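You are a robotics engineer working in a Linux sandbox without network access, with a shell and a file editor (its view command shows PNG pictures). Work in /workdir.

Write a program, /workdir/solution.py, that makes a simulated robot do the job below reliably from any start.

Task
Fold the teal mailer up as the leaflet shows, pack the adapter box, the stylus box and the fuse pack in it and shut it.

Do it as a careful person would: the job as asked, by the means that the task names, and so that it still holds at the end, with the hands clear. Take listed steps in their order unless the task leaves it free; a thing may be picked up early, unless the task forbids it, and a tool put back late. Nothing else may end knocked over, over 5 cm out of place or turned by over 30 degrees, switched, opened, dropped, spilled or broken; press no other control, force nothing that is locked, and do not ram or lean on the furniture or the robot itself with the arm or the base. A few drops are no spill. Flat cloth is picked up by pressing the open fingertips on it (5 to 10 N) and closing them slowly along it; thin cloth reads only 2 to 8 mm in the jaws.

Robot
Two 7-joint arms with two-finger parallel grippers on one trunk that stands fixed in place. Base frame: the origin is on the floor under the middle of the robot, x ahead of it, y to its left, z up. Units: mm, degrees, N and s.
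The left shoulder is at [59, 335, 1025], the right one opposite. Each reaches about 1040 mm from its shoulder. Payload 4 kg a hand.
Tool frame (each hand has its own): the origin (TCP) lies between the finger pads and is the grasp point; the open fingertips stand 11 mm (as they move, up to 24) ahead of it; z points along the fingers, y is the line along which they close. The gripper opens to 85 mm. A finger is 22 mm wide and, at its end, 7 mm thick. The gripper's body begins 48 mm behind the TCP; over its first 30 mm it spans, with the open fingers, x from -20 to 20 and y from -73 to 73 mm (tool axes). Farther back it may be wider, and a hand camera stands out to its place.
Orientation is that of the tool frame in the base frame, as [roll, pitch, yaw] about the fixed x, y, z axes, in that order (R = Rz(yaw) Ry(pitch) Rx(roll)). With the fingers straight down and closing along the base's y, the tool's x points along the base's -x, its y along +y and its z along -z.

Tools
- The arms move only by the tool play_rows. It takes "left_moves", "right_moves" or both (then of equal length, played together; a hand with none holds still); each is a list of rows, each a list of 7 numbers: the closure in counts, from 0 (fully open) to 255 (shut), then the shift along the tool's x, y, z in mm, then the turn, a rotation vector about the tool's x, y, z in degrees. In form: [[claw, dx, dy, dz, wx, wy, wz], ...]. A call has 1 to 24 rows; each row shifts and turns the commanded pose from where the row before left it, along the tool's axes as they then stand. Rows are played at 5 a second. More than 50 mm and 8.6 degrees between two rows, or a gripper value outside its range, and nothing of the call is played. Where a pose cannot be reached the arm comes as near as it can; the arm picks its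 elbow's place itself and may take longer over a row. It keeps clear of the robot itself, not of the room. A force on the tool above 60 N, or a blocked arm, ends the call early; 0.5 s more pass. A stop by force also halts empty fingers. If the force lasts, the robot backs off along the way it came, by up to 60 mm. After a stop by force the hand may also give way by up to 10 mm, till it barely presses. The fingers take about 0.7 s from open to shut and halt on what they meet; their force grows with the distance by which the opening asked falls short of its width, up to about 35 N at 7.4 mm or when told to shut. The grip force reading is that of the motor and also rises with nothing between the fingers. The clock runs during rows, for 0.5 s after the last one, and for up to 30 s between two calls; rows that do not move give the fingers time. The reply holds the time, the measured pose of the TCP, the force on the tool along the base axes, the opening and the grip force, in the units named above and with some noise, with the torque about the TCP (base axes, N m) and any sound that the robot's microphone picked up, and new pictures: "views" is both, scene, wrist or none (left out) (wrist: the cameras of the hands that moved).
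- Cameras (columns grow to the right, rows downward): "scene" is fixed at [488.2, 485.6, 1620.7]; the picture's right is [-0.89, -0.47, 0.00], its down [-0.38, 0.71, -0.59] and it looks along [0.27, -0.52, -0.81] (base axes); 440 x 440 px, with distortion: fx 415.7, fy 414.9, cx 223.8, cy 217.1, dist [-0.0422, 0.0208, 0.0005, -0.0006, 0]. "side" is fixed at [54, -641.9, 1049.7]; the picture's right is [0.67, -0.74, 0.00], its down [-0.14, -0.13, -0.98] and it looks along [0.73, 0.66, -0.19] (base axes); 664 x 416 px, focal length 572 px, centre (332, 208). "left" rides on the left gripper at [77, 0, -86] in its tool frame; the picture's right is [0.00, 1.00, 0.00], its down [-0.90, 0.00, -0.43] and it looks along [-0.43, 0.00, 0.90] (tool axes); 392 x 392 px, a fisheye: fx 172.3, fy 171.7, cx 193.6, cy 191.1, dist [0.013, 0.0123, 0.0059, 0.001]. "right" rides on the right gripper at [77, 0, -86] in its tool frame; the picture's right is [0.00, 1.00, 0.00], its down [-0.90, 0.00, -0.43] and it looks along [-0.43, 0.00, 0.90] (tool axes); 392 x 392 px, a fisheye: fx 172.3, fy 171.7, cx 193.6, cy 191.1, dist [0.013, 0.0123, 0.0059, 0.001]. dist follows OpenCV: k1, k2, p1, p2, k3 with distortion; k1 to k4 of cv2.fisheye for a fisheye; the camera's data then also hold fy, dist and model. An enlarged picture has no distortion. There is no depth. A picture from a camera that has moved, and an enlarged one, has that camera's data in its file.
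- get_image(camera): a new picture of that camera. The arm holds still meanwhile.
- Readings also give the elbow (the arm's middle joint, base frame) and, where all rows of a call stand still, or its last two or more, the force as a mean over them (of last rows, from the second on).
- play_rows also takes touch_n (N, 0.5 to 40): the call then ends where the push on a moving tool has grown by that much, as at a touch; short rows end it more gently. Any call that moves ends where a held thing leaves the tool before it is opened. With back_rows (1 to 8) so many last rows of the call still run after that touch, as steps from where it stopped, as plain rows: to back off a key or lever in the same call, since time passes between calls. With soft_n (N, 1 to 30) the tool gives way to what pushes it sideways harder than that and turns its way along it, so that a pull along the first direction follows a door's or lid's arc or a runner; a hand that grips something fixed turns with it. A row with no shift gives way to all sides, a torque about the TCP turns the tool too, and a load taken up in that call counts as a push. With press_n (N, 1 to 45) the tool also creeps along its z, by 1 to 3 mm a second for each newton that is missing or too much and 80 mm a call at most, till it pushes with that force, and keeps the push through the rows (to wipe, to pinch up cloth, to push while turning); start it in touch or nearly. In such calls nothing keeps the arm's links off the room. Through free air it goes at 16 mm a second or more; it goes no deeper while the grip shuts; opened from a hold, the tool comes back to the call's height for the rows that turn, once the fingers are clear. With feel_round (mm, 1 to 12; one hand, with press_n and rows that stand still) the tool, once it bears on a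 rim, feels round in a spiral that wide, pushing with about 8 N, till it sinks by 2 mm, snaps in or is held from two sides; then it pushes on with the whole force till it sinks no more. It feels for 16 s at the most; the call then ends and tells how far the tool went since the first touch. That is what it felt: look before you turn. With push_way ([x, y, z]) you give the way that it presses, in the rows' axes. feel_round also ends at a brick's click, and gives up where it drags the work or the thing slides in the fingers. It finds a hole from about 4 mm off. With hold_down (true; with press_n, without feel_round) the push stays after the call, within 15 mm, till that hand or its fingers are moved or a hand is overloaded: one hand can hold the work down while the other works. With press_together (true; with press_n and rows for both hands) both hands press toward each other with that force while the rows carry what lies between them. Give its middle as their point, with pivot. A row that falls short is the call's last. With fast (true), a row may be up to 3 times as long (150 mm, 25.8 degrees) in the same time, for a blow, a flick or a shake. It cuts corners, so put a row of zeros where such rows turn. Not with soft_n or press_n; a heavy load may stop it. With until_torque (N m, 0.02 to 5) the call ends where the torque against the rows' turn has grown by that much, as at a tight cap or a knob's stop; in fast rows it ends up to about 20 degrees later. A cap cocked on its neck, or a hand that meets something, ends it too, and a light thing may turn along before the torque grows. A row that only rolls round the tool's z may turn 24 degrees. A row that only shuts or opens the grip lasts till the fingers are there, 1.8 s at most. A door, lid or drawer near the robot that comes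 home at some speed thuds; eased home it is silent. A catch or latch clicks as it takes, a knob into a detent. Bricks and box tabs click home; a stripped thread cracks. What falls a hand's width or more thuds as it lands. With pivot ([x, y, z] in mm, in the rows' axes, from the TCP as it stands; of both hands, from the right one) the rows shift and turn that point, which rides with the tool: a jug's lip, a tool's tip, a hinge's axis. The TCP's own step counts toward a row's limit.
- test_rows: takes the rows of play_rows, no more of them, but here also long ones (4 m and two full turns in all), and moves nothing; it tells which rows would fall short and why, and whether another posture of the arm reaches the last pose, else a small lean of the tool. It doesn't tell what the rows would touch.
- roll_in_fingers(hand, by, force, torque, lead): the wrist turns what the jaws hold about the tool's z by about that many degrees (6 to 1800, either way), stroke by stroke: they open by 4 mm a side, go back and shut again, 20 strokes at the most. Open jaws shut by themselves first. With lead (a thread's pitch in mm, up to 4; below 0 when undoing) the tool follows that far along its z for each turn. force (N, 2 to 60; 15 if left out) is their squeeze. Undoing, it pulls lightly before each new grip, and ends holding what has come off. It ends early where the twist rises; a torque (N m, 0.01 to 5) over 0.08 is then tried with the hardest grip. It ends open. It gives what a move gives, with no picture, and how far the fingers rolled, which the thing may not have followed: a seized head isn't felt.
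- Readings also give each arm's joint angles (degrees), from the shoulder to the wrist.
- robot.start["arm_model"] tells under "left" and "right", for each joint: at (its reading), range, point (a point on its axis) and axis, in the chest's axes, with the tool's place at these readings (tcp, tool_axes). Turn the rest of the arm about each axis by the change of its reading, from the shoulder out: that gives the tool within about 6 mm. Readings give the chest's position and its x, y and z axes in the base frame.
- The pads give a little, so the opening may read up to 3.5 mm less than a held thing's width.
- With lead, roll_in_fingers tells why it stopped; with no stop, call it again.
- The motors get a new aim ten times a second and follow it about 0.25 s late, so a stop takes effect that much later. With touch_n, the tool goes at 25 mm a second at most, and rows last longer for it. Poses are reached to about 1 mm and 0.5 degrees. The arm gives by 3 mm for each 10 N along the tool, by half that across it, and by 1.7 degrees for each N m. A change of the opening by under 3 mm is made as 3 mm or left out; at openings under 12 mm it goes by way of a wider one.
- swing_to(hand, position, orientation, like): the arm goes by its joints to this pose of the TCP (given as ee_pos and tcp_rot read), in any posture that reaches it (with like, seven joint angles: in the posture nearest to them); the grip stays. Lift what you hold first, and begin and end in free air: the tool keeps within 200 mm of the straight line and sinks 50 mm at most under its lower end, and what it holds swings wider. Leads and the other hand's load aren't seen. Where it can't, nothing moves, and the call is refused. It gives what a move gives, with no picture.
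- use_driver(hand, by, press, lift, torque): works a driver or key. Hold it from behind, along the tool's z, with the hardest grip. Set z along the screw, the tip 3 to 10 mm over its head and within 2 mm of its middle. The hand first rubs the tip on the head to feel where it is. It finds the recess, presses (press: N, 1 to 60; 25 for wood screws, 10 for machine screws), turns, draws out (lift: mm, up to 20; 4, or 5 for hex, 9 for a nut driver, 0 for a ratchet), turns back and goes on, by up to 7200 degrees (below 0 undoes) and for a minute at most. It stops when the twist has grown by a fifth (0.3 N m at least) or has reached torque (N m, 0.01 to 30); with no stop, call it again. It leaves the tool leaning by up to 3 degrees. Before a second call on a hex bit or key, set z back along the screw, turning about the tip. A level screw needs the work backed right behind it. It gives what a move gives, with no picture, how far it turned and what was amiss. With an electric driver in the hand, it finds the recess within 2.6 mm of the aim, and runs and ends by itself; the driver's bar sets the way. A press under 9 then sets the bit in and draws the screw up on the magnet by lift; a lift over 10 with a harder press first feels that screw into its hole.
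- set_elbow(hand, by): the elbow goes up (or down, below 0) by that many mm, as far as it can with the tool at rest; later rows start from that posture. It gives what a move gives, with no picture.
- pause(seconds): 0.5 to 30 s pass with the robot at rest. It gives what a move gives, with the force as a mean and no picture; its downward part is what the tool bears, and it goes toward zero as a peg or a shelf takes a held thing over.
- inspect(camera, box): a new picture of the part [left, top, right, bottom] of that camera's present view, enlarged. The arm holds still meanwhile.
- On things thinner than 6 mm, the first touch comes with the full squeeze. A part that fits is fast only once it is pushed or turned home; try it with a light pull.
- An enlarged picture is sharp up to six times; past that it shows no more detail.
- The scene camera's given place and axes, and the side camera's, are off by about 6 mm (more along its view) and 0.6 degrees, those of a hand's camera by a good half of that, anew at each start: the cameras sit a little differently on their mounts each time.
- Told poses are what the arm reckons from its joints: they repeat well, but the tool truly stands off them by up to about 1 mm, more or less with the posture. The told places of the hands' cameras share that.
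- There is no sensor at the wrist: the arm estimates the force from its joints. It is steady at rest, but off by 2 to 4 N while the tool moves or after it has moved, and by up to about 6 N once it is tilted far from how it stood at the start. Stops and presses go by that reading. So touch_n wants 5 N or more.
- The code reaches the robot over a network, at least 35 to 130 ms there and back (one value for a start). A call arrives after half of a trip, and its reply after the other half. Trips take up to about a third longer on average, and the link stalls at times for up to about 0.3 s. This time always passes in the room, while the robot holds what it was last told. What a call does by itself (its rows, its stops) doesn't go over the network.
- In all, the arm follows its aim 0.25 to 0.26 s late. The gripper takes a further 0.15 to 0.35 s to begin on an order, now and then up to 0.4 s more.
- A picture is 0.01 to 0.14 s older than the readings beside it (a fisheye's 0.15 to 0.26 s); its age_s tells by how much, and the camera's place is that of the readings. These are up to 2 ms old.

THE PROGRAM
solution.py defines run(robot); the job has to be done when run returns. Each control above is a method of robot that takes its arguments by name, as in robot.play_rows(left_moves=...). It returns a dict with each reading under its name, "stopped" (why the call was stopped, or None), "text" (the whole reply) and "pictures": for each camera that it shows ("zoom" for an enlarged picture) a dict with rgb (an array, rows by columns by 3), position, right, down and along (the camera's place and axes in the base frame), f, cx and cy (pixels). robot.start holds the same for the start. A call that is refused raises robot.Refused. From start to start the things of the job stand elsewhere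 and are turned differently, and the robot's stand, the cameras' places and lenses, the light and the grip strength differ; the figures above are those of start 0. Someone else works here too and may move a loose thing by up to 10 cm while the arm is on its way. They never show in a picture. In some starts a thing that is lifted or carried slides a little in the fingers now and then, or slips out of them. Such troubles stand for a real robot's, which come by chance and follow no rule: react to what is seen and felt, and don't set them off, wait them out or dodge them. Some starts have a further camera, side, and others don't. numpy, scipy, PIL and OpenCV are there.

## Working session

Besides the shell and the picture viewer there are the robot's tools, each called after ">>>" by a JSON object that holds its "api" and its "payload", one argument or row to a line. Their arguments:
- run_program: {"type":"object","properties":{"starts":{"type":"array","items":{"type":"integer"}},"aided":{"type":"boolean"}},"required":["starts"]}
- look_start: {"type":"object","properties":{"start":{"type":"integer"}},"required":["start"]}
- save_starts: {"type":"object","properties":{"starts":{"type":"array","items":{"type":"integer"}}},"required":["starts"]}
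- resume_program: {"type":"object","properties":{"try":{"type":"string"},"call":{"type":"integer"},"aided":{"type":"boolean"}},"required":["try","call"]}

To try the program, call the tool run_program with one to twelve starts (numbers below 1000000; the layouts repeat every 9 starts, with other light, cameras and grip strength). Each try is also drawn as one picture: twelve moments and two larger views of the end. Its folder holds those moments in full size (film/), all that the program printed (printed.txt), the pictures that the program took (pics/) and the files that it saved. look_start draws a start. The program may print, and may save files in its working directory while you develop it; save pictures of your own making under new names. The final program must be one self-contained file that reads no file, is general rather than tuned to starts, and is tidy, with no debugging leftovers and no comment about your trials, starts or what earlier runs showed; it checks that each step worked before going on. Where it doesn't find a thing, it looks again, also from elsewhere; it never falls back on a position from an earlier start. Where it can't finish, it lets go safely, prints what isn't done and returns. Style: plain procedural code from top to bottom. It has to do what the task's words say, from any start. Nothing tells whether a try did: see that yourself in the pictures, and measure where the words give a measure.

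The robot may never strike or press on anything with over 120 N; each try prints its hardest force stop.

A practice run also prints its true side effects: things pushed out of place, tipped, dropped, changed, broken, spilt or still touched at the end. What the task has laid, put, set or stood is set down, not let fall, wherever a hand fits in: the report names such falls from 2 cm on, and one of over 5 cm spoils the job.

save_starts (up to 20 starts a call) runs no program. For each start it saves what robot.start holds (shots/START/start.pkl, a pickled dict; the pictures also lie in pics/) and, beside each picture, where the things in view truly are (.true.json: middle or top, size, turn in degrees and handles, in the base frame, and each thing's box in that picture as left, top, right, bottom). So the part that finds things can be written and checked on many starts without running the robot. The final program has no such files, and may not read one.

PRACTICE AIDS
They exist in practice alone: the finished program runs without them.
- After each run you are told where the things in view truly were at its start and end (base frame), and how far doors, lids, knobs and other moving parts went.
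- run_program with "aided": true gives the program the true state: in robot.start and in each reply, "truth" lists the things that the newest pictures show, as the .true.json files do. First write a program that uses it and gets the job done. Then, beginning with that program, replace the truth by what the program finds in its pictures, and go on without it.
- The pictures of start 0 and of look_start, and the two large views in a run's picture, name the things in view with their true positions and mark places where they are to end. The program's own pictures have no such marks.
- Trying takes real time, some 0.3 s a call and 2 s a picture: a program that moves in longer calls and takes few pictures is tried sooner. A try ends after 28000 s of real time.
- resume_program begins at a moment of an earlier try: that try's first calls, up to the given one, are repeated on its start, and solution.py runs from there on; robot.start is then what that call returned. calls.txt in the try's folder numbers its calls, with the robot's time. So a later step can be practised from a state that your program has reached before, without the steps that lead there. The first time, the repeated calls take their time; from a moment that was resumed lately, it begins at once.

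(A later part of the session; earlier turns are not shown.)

```bash
cd /workdir/f; cat b_see.py
```

```text
# ---------------------------------------------------------------- the blank: hinged panels of 3 mm card

def rectangle(u0, u1, v0, v1):
    return [(u0, v0), (u1, v0), (u1, v1), (u0, v1)]


def blank_panels():
    """name: (parent, point on the hinge, axis that it folds about, convex outline), for the flat blank."""
    tuck = [(214, 77), (250, 77), (258, 75.4), (264.8, 70.8), (269.4, 64), (271, 56)]
    panels = {
        'bottom': (None, None, None, rectangle(-51.5, 51.5, -93.5, 93.5)),
        'front wall': ('bottom', (-51.5, 0), V, rectangle(-114.5, -51.5, -90, 90)),
        'back wall': ('bottom', (51.5, 0), -V, rectangle(51.5, 114.5, -90, 90)),
        'lid': ('back wall', (114.5, 0), -V, rectangle(114.5, 214, -82, 82)),
        'tuck flap': ('lid', (214, 0), -V, tuck + [(u, -v) for u, v in tuck[::-1]])}
    ear = [(55.5, 90), (55.5, 133), (59, 137.3), (96, 137.3), (111.4, 111), (112.3, 90)]
    wing = [(118, 82), (120, 94), (128, 108.5), (141, 122), (159, 135.8), (188.4, 135.8), (207.4, 82)]
    for s in SIDES:
        side = HAND[s] + ' '
        for name, parent, hinge, outline in (
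                ('lid wing', 'lid', 82, wing),
                ('back ear', 'back wall', 90, ear),
                ('front ear', 'front wall', 90, [(-u, v) for u, v in ear]),
                ('outer wall', 'bottom', 93.5, rectangle(-52.7, 52.7, 93.5, 156.5)),
                ('wall top', side + 'outer wall', 156.5, rectangle(-48.7, 48.7, 156.5, 163.5)),
                ('inner wall', side + 'wall top', 163.5, [(-48.7, 163.5), (48.7, 163.5), (45.7, 224), (-45.7, 224)])):
            panels[side + name] = parent, (0, s * hinge), s * U, [(u, s * v) for u, v in outline]
    return panels


PANELS = blank_panels()
HINGES = list(PANELS)[1:]


def blank_shapes():
    """Each panel as a solid (its planes' normals and limits, and which of them are teal, as cut edges are brown), and
    points along the borders of all faces with their panels and directions."""
    flat = [np.array(panel[3], np.float32) for panel in PANELS.values()]
    solids, samples = [], []
    for k, outline in enumerate(flat):
        planes = [[0, 0, 1, 3, True], [0, 0, -1, 0, True]]
        for first, second in zip(outline, np.roll(outline, -1, axis=0)):
            along = unit(second - first)
            out = np.array([along[1], -along[0]])
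            out *= np.sign(out @ (first - outline.mean(0)))
            beyond = tuple(first + 0.4 * (second - first) + 0.5 * out)
            planes.append([*out, 0, out @ first, any(cv2.pointPolygonTest(other, beyond, False) > 0 for other in flat)])
            count = max(1, round(np.linalg.norm(second - first) / 7))
            samples += [[k, *first + (second - first) * (n + 0.5) / count, face, *along, 0]
                        for n in range(count) for face in (0, 3)]
        planes = np.array(planes, float)
        solids.append((planes[:, :3], planes[:, 3], planes[:, 4] > 0))
    samples = np.array(samples)
    return solids, samples[:, 0].astype(int), samples[:, 1:4], samples[:, 4:]


SOLIDS, EDGE_PANEL, EDGE_POINT, EDGE_WAY = blank_shapes()


def placements(origin, yaw, angles):
    """Rotations and shifts that take each panel from the flat blank to where it is."""
    placed = {'bottom': (turn(UP, yaw), np.asarray(origin, float))}
    for name in HINGES:
        parent, hinge, axis, _ = PANELS[name]
        (rotation, shift), step, pivot = placed[parent], turn(axis, angles[name]), np.array([*hinge, 1.5])
        placed[name] = rotation @ step, shift + rotation @ (pivot - step @ pivot)
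    return np.array([rotation for rotation, _ in placed.values()]), np.array([shift for _, shift in placed.values()])


def placed_now():
    return placements(S.origin, S.yaw, S.angle)


def edge_points(placed, chosen):
    panels = EDGE_PANEL[chosen]
    return np.einsum('nij,nj->ni', placed[0][panels], EDGE_POINT[chosen]) + placed[1][panels]


def edges_of(hinges):
    """Which edge points move with these hinges."""
    moving = set(hinges)
    for name in HINGES:
        if PANELS[name][0] in moving:
            moving.add(name)
    return np.array([name in moving for name in PANELS])[EDGE_PANEL]


def place_point(name, point):
    """Where a point of the flat blank now lies in the mailer's frame."""
    rotations, shifts = placements([0, 0, 0], 0, S.angle)
    k = list(PANELS).index(name)
    return rotations[k] @ point + shifts[k]


def outlines(placed):
    return [np.c_[panel[3], np.full(len(panel[3]), 1.5)] @ rotation.T + shift
            for panel, rotation, shift in zip(PANELS.values(), *placed)]


def corners():
    return np.vstack(outlines(placed_now()))


def cast(placed, eye, rays):
    """For each ray, the panel that it meets first (-1 for none) and whether it meets teal there."""
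    depth, panel, teal = np.full(len(rays), np.inf), np.full(len(rays), -1), np.zeros(len(rays), bool)
    for k, (normals, limits, coloured) in enumerate(SOLIDS):
        normals = normals @ placed[0][k].T
        slope = normals @ rays.T
        reach = (limits - normals @ (eye - placed[1][k]))[:, None] / (slope + 1e-12)
        entry = np.where(slope < 0, reach, 0)
        near = entry.max(0)
        hit = near < np.minimum(depth, np.where(slope < 0, np.inf, reach).min(0))
        depth[hit], panel[hit], teal[hit] = near[hit], k, coloured[entry[:, hit].argmax(0)]
    return panel, teal


# ---------------------------------------------------------------- cameras

MOUNT_DOUBT = [2.5, 2.5, 3.5, 0.2, 0.2, 0.2, 1]     # a camera's shift and tilt on its mount; pixels that teal bleeds by
STRAY_DOUBT = [0.7, 0.7, 0.7, 0.08, 0.08, 0.08, 0]  # the same for the arm's error in one posture


def camera_axes(picture):
    return np.column_stack([picture[key] for key in ('right', 'down', 'along')])


def viewpoint(picture):
    """Place and axes of a hand's camera, corrected by what is known of how it sits on its mount."""
    mount, tool = S.mount[picture['side']] + picture.get('stray', 0), picture['tool']
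    tilt = Rotation.from_rotvec(tool @ mount[3:6], degrees=True).as_matrix()
    return picture['position'] + tool @ mount[:3], tilt @ camera_axes(picture)


def project(picture, points):
    eye, axes = viewpoint(picture)
    x, y, z = np.moveaxis((points - eye) @ axes, -1, 0)
    if picture.get('model') == 'fisheye':
        radius = np.hypot(x, y) + 1e-9
        angle = np.arctan2(radius, z)
        scale = angle * np.polyval([*picture['dist'][::-1], 1], angle ** 2) / radius
    else:
        scale = 1 / np.maximum(z, 1e-3)
    return np.stack([picture['cx'] + picture['f'] * x * scale,
                     picture['cy'] + picture.get('fy', picture['f']) * y * scale], -1) - 0.5


def sample(image, pixels):
    """The image's values at an array of pixels; zero outside it."""
    return cv2.remap(image, pixels.astype(np.float32), None, cv2.INTER_LINEAR)


def arm_spheres(s):
    """Centre and radius of spheres that cover a hand and its forearm; the first eight cover the fingers."""
    position, axes, _ = measured(s)
    half = gap_of(s) / 2
    parts = [(0, y * side, z, radius) for side in SIDES
             for y, z, radius in ((half + 5, 6, 18), (half + 8, -12, 21), (half + 22, -32, 25), (52, -58, 30))]
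    parts += [(0, 0, -65, 42), (80, 0, -100, 30), (-40, 0, -102, 30), (45, 0, -152, 56)]
    parts += [(0, 0, z, 54) for z in range(-105, -HAND_LENGTH, -40)]
    forearm = np.linspace(position - HAND_LENGTH * axes[:, 2], S.reading[HAND[s] + '_elbow'], 8)
    return [(position + axes @ part[:3], part[3]) for part in parts] + [(point, 58) for point in forearm]


def fill(picture, shapes):
    """The pixels covered by convex shapes, each given by its corners."""
    mask = np.zeros(picture['rgb'].shape[:2], np.uint8)
    pixels = np.round(16 * np.clip(project(picture, np.vstack(shapes)), -2000, 2000)).astype(np.int32)
    for shape in np.split(pixels, np.cumsum([len(shape) for shape in shapes])[:-1]):
        cv2.fillConvexPoly(mask, cv2.convexHull(shape), 1, shift=4)
    return mask > 0


def prepare(picture, s):
    """Add to a picture how teal each pixel is, and which pixels are clear of the hands."""
    picture = dict(picture, side=s, tool=measured(s)[1])
    ball = np.array([turn(UP, azimuth) @ turn(V, rise) @ U for azimuth in range(0, 360, 30) for rise in range(-75, 76, 30)])
    balls = [centre + radius * ball for centre, radius in arm_spheres(s)[:8] + arm_spheres(-s)]
    hands = fill(picture, [points for points in balls if ((points - picture['position']) @ picture['along']).min() > 5])
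    smooth = cv2.GaussianBlur(picture['rgb'].astype(np.float32), (0, 0), 0.7)
    red, green, blue = np.moveaxis(smooth, -1, 0)
    return dict(picture, clear=np.pad(~hands[4:-4, 4:-4], 4).astype(np.float32), smooth=smooth,
                teal=(green + blue) / 2 - red, hue=ramp((np.minimum(green, blue) - red) / (green + 12), 0, 0.45))


def lens_of(s):
    """The hand camera's data for where the hand is now."""
    start = S.robot.start
    lens = dict(start['pictures'][HAND[s]], side=s, tool=measured(s)[1])
    change = lens['tool'] @ Rotation.from_euler('xyz', start[HAND[s] + '_tcp_rot'], degrees=True).as_matrix().T
    lens['position'] = measured(s)[0] + change @ (lens['position'] - np.array(start[HAND[s] + '_ee_pos']))
    lens.update({key: change @ lens[key] for key in ('right', 'down', 'along')})
    return lens


def take_picture(s, points=None, margin=6):
    """A picture from a hand's camera: the whole view, or the enlarged part round these points."""
    if points is None:
        return prepare(call('get_image', camera=HAND[s])['pictures'][HAND[s]], s)
    lens = lens_of(s)
    size = len(lens['rgb'])
    pixels = project(lens, points)
    middle, half = (pixels.min(0) + pixels.max(0)) / 2, min(np.ptp(pixels, axis=0).max() / 2 + margin, size / 3)
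    middle = np.clip(middle, half, size - half)
    box = np.r_[middle - half, middle + half].round().astype(int).tolist()
    return prepare(call('inspect', camera=HAND[s], box=box)['pictures']['zoom'], s)


def in_view(picture, points):
    """Which points lie inside the picture and clear of the hands."""
    return sample(picture['clear'], project(picture, points)[None])[0] > 0.9


# ---------------------------------------------------------------- fitting the mailer to pictures

def expected_edges(picture, placed, chosen):
    """Those of the chosen edge points where teal should end in the picture: their numbers, places and directions, and a
    step of one pixel from each toward the side that is not teal."""
    eye, _ = viewpoint(picture)
    numbers = np.arange(len(EDGE_PANEL))[chosen]
    numbers = numbers[in_view(picture, edge_points(placed, numbers))]
    points, panels = edge_points(placed, numbers), EDGE_PANEL[numbers]
    ways = np.einsum('nij,nj->ni', placed[0][panels], EDGE_WAY[numbers])
    across = np.cross(ways, points - eye)
    distance, length = np.linalg.norm(points - eye, axis=1), np.linalg.norm(across, axis=1) + 1e-9
    step = across * (distance / length / picture['f'])[:, None]
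    panel, teal = (found.reshape(4, -1) for found in
                   cast(placed, eye, np.vstack([points + pixels * step - eye for pixels in (-2, -0.1, 0.1, 1.6)])))
    forward, backward = teal[0] & teal[1] & ~teal[2] & ~teal[3], ~teal[0] & ~teal[1] & teal[2] & teal[3]
    keep = (forward | backward) & (panel[1:3] == panels).any(0) & (length > 0.3 * distance)
    return numbers[keep], points[keep], ways[keep], (step * np.where(forward, 1, -1)[:, None])[keep]


def find_edges(picture, points, steps, reach):
    """Look along each step, about `reach` mm either way, for where teal ends: how many steps off, and how plainly."""
    if not len(points):
        return np.zeros(0), np.zeros(0)
    size = np.linalg.norm(steps, axis=1)[:, None]
    width = np.maximum(reach / size, 1.5)
    count = int(min(2 * np.median(width), 30)) + 3
    offsets = np.arange(-count, count + 1)
    pixels = project(picture, points[:, None] + offsets[:, None] * steps[:, None])
    teal, hue = sample(picture['teal'], pixels), sample(picture['hue'], pixels)
    slope = teal[:, :-2] - teal[:, 2:]
    before, peak, after = slope[:, :-2], slope[:, 1:-1], slope[:, 2:]
    plain = np.clip(1.5 * (hue[:, :-4] - np.minimum(hue[:, 3:-1], hue[:, 4:])), 0, 1) * (peak >= np.maximum(before, after))
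    exact = offsets[2:-2] + np.clip((after - before) / (2 * (2 * peak - before - after) + 1e-6), -0.5, 0.5)
    plain = plain * np.exp(-0.5 * (exact / width) ** 2)
    best = np.arange(len(points)), plain.argmax(1)
    return exact[best], plain[best]


def agreement(pictures, placed, chosen, reach):
    """How plainly each of the expected edge points is seen."""
    found = []
    for picture in pictures:
        _, points, _, steps = expected_edges(picture, placed, chosen)
        found.append(find_edges(picture, points, steps, reach)[1])
    return np.concatenate(found)


def known(pictures):
    return np.r_[S.origin, S.yaw, [S.angle[name] for name in HINGES], S.mount[1], S.mount[-1],
                 np.ravel([picture.get('stray', np.zeros(7)) for picture in pictures])]


def set_known(pictures, values):
    S.origin, S.yaw, S.angle = values[:3].copy(), values[3], dict(zip(HINGES, values[4:]))
    S.mount[1], S.mount[-1], *strays = values[4 + len(HINGES):].reshape(-1, 7).copy()
    for picture, stray in zip(pictures, strays):
        picture['stray'] = stray


def fit(pictures, reaches, shift, hinges=(), calibrate=False, chosen=slice(None)):
    """Adjust the mailer's place (off by about `shift` mm) and the angles in `hinges` ({name: how far off}) until the
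    expected edges fall on those seen.  Calibrating also adjusts the table's height and the cameras."""
    doubt = np.r_[shift, shift, 10 * calibrate, shift / 3, [dict(hinges).get(name, 0) for name in HINGES],
                  calibrate * np.r_[MOUNT_DOUBT * 2, STRAY_DOUBT * len(pictures)]]
    guess, values, free = known(pictures), known(pictures), np.flatnonzero(doubt)

    def misfit(numbers, seen):
        values[free] = numbers
        set_known(pictures, values)
        placed, errors = placed_now(), []
        for picture, edges, pixels, normals, weights in seen:
            off = ((project(picture, edge_points(placed, edges)) - pixels) * normals).sum(1) + S.mount[picture['side']][6]
            errors.append(weights * np.sign(off) * np.sqrt(np.log1p((off / tolerance) ** 2)) * tolerance)
        return np.concatenate([*errors, (values - guess)[free] / doubt[free]])

    for reach in reaches:
        seen, tolerance = [], 0.35 * reach
        for picture in pictures:
            edges, points, ways, steps = expected_edges(picture, placed_now(), chosen)
            offsets, plain = find_edges(picture, points, steps, reach)
            points = points + offsets[:, None] * steps
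            pixels = project(picture, points)
            normals = (project(picture, points + ways) - pixels) @ [[0, 1], [-1, 0]]
            normals *= np.sign(((project(picture, points + steps) - pixels) * normals).sum(1))[:, None]
            seen.append((picture, edges, pixels, normals / np.linalg.norm(normals, axis=1)[:, None], 0.6 * np.sqrt(plain)))
        misfit(least_squares(misfit, values[free], args=(seen,), max_nfev=5, x_scale='jac').x, seen)


def search_place(pictures, reach, swing):
    """Try places up to `reach` mm and `swing` degrees away for the one with teal inside the outline and none outside."""
    for spacing in (12, 4):
        probes = []
        for picture in pictures:
            _, points, _, steps = (part[::2] for part in expected_edges(picture, placed_now(), slice(None)))
            steps = 0.7 * spacing * steps / np.linalg.norm(steps, axis=1)[:, None]
            probes.append((picture, np.vstack([points - steps, points + steps]) - S.origin))
        line = np.arange(-reach, reach + 1, spacing)
        places = S.origin + np.array([(x, y, 0) for x in line for y in line])
        turns = np.arange(-swing, swing + 0.1, spacing / 3)
        scores = np.zeros((len(turns), len(places)))
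        for score, angle in zip(scores, turns):
            for picture, points in probes:
                inside, outside = np.hsplit(sample(picture['hue'], project(picture, places[:, None] + points @ turn(UP, angle).T)), 2)
                score += (inside * (1.3 - outside)).sum(1)
        best = np.unravel_index(scores.argmax(), scores.shape)
        S.origin, S.yaw, reach, swing = places[best[1]], S.yaw + turns[best[0]], 16, 4


def likeness(pictures, angles, chosen=slice(None)):
    """How well the mailer at these angles explains the pictures: by the teal that it covers and by its edges."""
    placed = placements(S.origin, S.yaw, angles)
    covered = sum(((picture['hue'] - 0.5) * picture['clear'])[fill(picture, outlines(placed))].sum() for picture in pictures)
    return covered / 12 + (agreement(pictures, placed, chosen, 3) - 0.4).sum()


def sweep_hinges(pictures, ranges):
    """Try hinges through {name: (from, to)}, parents first, and leave each where it explains the pictures best."""
    for name in [name for name in HINGES if name in ranges] * min(2, len(ranges)):
        chosen, now = edges_of([name]), S.angle[name]
        _, hinge, axis, _ = PANELS[name]
        lever = np.abs((EDGE_POINT[chosen] - [*hinge, 0]) @ np.cross(axis, UP)).max()
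        S.angle[name] = max([now, *np.arange(*ranges[name], 300 / lever)],
                            key=lambda angle: likeness(pictures, {**S.angle, name: angle}, chosen) - abs(angle - now) / 30)


def share_seen(pictures, chosen=slice(None), least=25):
    """The share of the expected edge points that are seen; not a number where fewer than `least` are in view."""
    plain = agreement(pictures, placed_now(), chosen, 1.5)
    return np.mean(plain > 0.4) if len(plain) >= least else np.nan


def track(pictures, expected):
    """Follow the mailer from where it was last seen, after a step that should have set hinges to {name: angle}.
    Tells whether the pictures bear the result out."""
    def refine(turned, favour=0):
        fit(pictures, (5, 3, 2), 3, {name: 4 if name in turned else 1.5 for name in HINGES if name not in S.locked})
        return likeness(pictures, S.angle) + favour, known(pictures)

    fit(pictures, (8, 4), 3, chosen=~edges_of(expected))
    before = known(pictures)
    sweep_hinges(pictures, {name: (min(S.angle[name], angle) - 12, min(max(S.angle[name], angle) + 12, 94))
                            for name, angle in expected.items()})
    results = [refine(expected)]
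    if expected:
        set_known(pictures, before)
        S.angle.update(expected)
        results.append(refine(expected, favour=20))
    set_known(pictures, max(results, key=lambda result: result[0])[1])
    amiss = [name for k, name in enumerate(HINGES, 1)
             if name not in S.locked and share_seen(pictures, EDGE_PANEL == k, 8) < 0.3]
    if 0 < len(amiss) < 6:
        sweep_hinges(pictures, dict.fromkeys(amiss, (-20, 94)))
        refine(amiss)
    return share_seen(pictures)


# ---------------------------------------------------------------- the table and the items

def balanced(picture):
    """Red, green and blue of a picture, scaled so that the pale table top is about 1 in each."""
    colours = picture['smooth'].reshape(-1, 3)
    pale = colours.min(1) - np.ptp(colours, axis=1)
    table = np.median(colours[pale >= np.percentile(pale, 85)], axis=0)
    return np.moveaxis(picture['smooth'] / table, -1, 0)


def table_colour(picture):
    colours = balanced(picture)
    return ramp(colours.min(0) / (colours.max(0) + 0.01), 0.6, 0.85) * ramp(colours.min(0), 0.3, 0.5)


def item_colour(picture, name):
    """How much each pixel has the orange of the stylus box, the yellow of the fuse pack or the adapter box's blue."""
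    red, green, blue = balanced(picture) + 0.03
    if name == 'stylus box':
        return ramp((red - green) / red, 0.3, 0.42) * ramp((green - blue) / green, 0.15, 0.4)
    if name == 'fuse pack':
        return ramp((green - blue) / green, 0.2, 0.5) * ramp((green - red) / red, -0.3, -0.2)
    return ramp((blue - green) / blue, 0.1, 0.3)


def grid(xs, ys, height):
    return np.stack(np.broadcast_arrays(np.asarray(xs)[:, None], ys, height), -1)


def find_table_edge(pictures):
    """The line between the robot and the mailer across which the table's colour begins."""
    best = 0, None, None
    for yaw in np.arange(-15, 15.1, 0.5):
        points = S.origin + grid(np.arange(-320, -20), np.arange(-330, 331, 10), 0) @ turn(UP, yaw).T
        top = [sample(table_colour(picture), project(picture, points)) for picture in pictures]
        rise = sum(np.mean(seen[4:] - seen[:-4], axis=1) for seen in top) / len(pictures)
        best = max(best, (rise.max(), points[rise.argmax() + 2, 33], yaw), key=lambda entry: entry[0])
    _, S.edge, S.edge_yaw = best
    return best[0] > 0.12


def is_bare(picture, shape, own):
    """Whether a rectangle (centre, size, yaw) shows plain table top, apart from the item whose outline is `own`."""
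    centre, (length, width), yaw = shape
    points = centre + grid(np.linspace(-0.5, 0.5, 24) * length, np.linspace(-0.5, 0.5, 24) * width, 0) @ turn(UP, yaw).T
    others = (np.abs((points - own[0]) @ turn(UP, own[2]))[..., :2] > np.add(own[1], 30) / 2).any(-1)
    return sample(table_colour(picture), project(picture, points))[others].min() > 0.4


def likely_places(picture, name):
    """Up to three places within reach where a patch of an item's colour stands out, the plainest first."""
    points = grid(np.arange(400, 1000, 4), np.arange(-560, 561, 4), S.origin[2])
    colour = sample(item_colour(picture, name) * picture['clear'], project(picture, points + ITEM_HEIGHT * UP))
    patch = cv2.GaussianBlur(colour, (0, 0), 3) - 1.5 * cv2.GaussianBlur(colour, (0, 0), 9)
    peaks = (patch == cv2.dilate(patch, np.ones((15, 15)))) & (patch > 0.01)
    return points[peaks][np.argsort(-patch[peaks])][:3]


def fit_item(picture, name, centre, reach, yaws):
    """Near `centre`, find the place and yaw at which an item's top face best matches the picture, by the contrast along
    its four sides and its printed stripe.  Gives the mean contrast, the place and the yaw."""
    length, width = ITEMS[name]
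    along = np.linspace(-0.42, 0.42, 8)
    lines = [(np.c_[along * length, np.full(8, side * width)], (0, way))
             for side, way in ((0.5, 1), (-0.5, 1), (0.27, 1), (0.38, -1))]
    lines += [(np.c_[np.full(8, side * length), along * width], (1, 0)) for side in (0.5, -0.5)]
    pixel = np.linalg.norm(centre - picture['position']) / picture['f']
    for spacing in (3, 1.2, 0.4):
        apart = max(pixel, 0.7 * spacing)
        probes = np.array([[points + sign * apart * np.array(way) for points, way in lines] for sign in (-1, 1)])
        probes = np.c_[probes.reshape(-1, 2), np.full(96, ITEM_HEIGHT)]
        steps = np.arange(-reach, reach + 0.1, spacing)
        places = centre + grid(steps, steps, 0).reshape(-1, 3)
        scores = []
        for yaw in yaws:
            colours = sample(picture['smooth'], project(picture, places[:, None] + probes @ turn(UP, yaw).T))
            first, second = np.moveaxis(colours.reshape(-1, 2, 6, 2, 4, 3).mean(4), 1, 0)
            contrast = np.abs(first - second).max(-1)
            contrast[:, 2:4] = np.maximum(first - second, 0).max(-1)[:, 2:4]
            scores.append(np.log1p(contrast / (0.05 * np.maximum(first, second).max(-1) + 3)).mean((1, 2)))
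        turned, placed = np.unravel_index(np.argmax(scores), np.shape(scores))
        centre, yaw, reach = places[placed], yaws[turned], spacing
        yaws = yaw + spacing * np.linspace(-1.5, 1.5, 9)
    return np.max(scores), centre, yaw


def colour_share(picture, name, centre, yaw):
    """How much of an item's coloured part shows its colour."""
    length, width = ITEMS[name]
    across = np.linspace(0.3, 0.35, 3) if name == 'adapter box' else np.linspace(-0.42, 0.2, 8)
    points = centre + grid(np.linspace(-0.42, 0.42, 12) * length, across * width, ITEM_HEIGHT) @ turn(UP, yaw).T
    return sample(item_colour(picture, name), project(picture, points)).mean()
```

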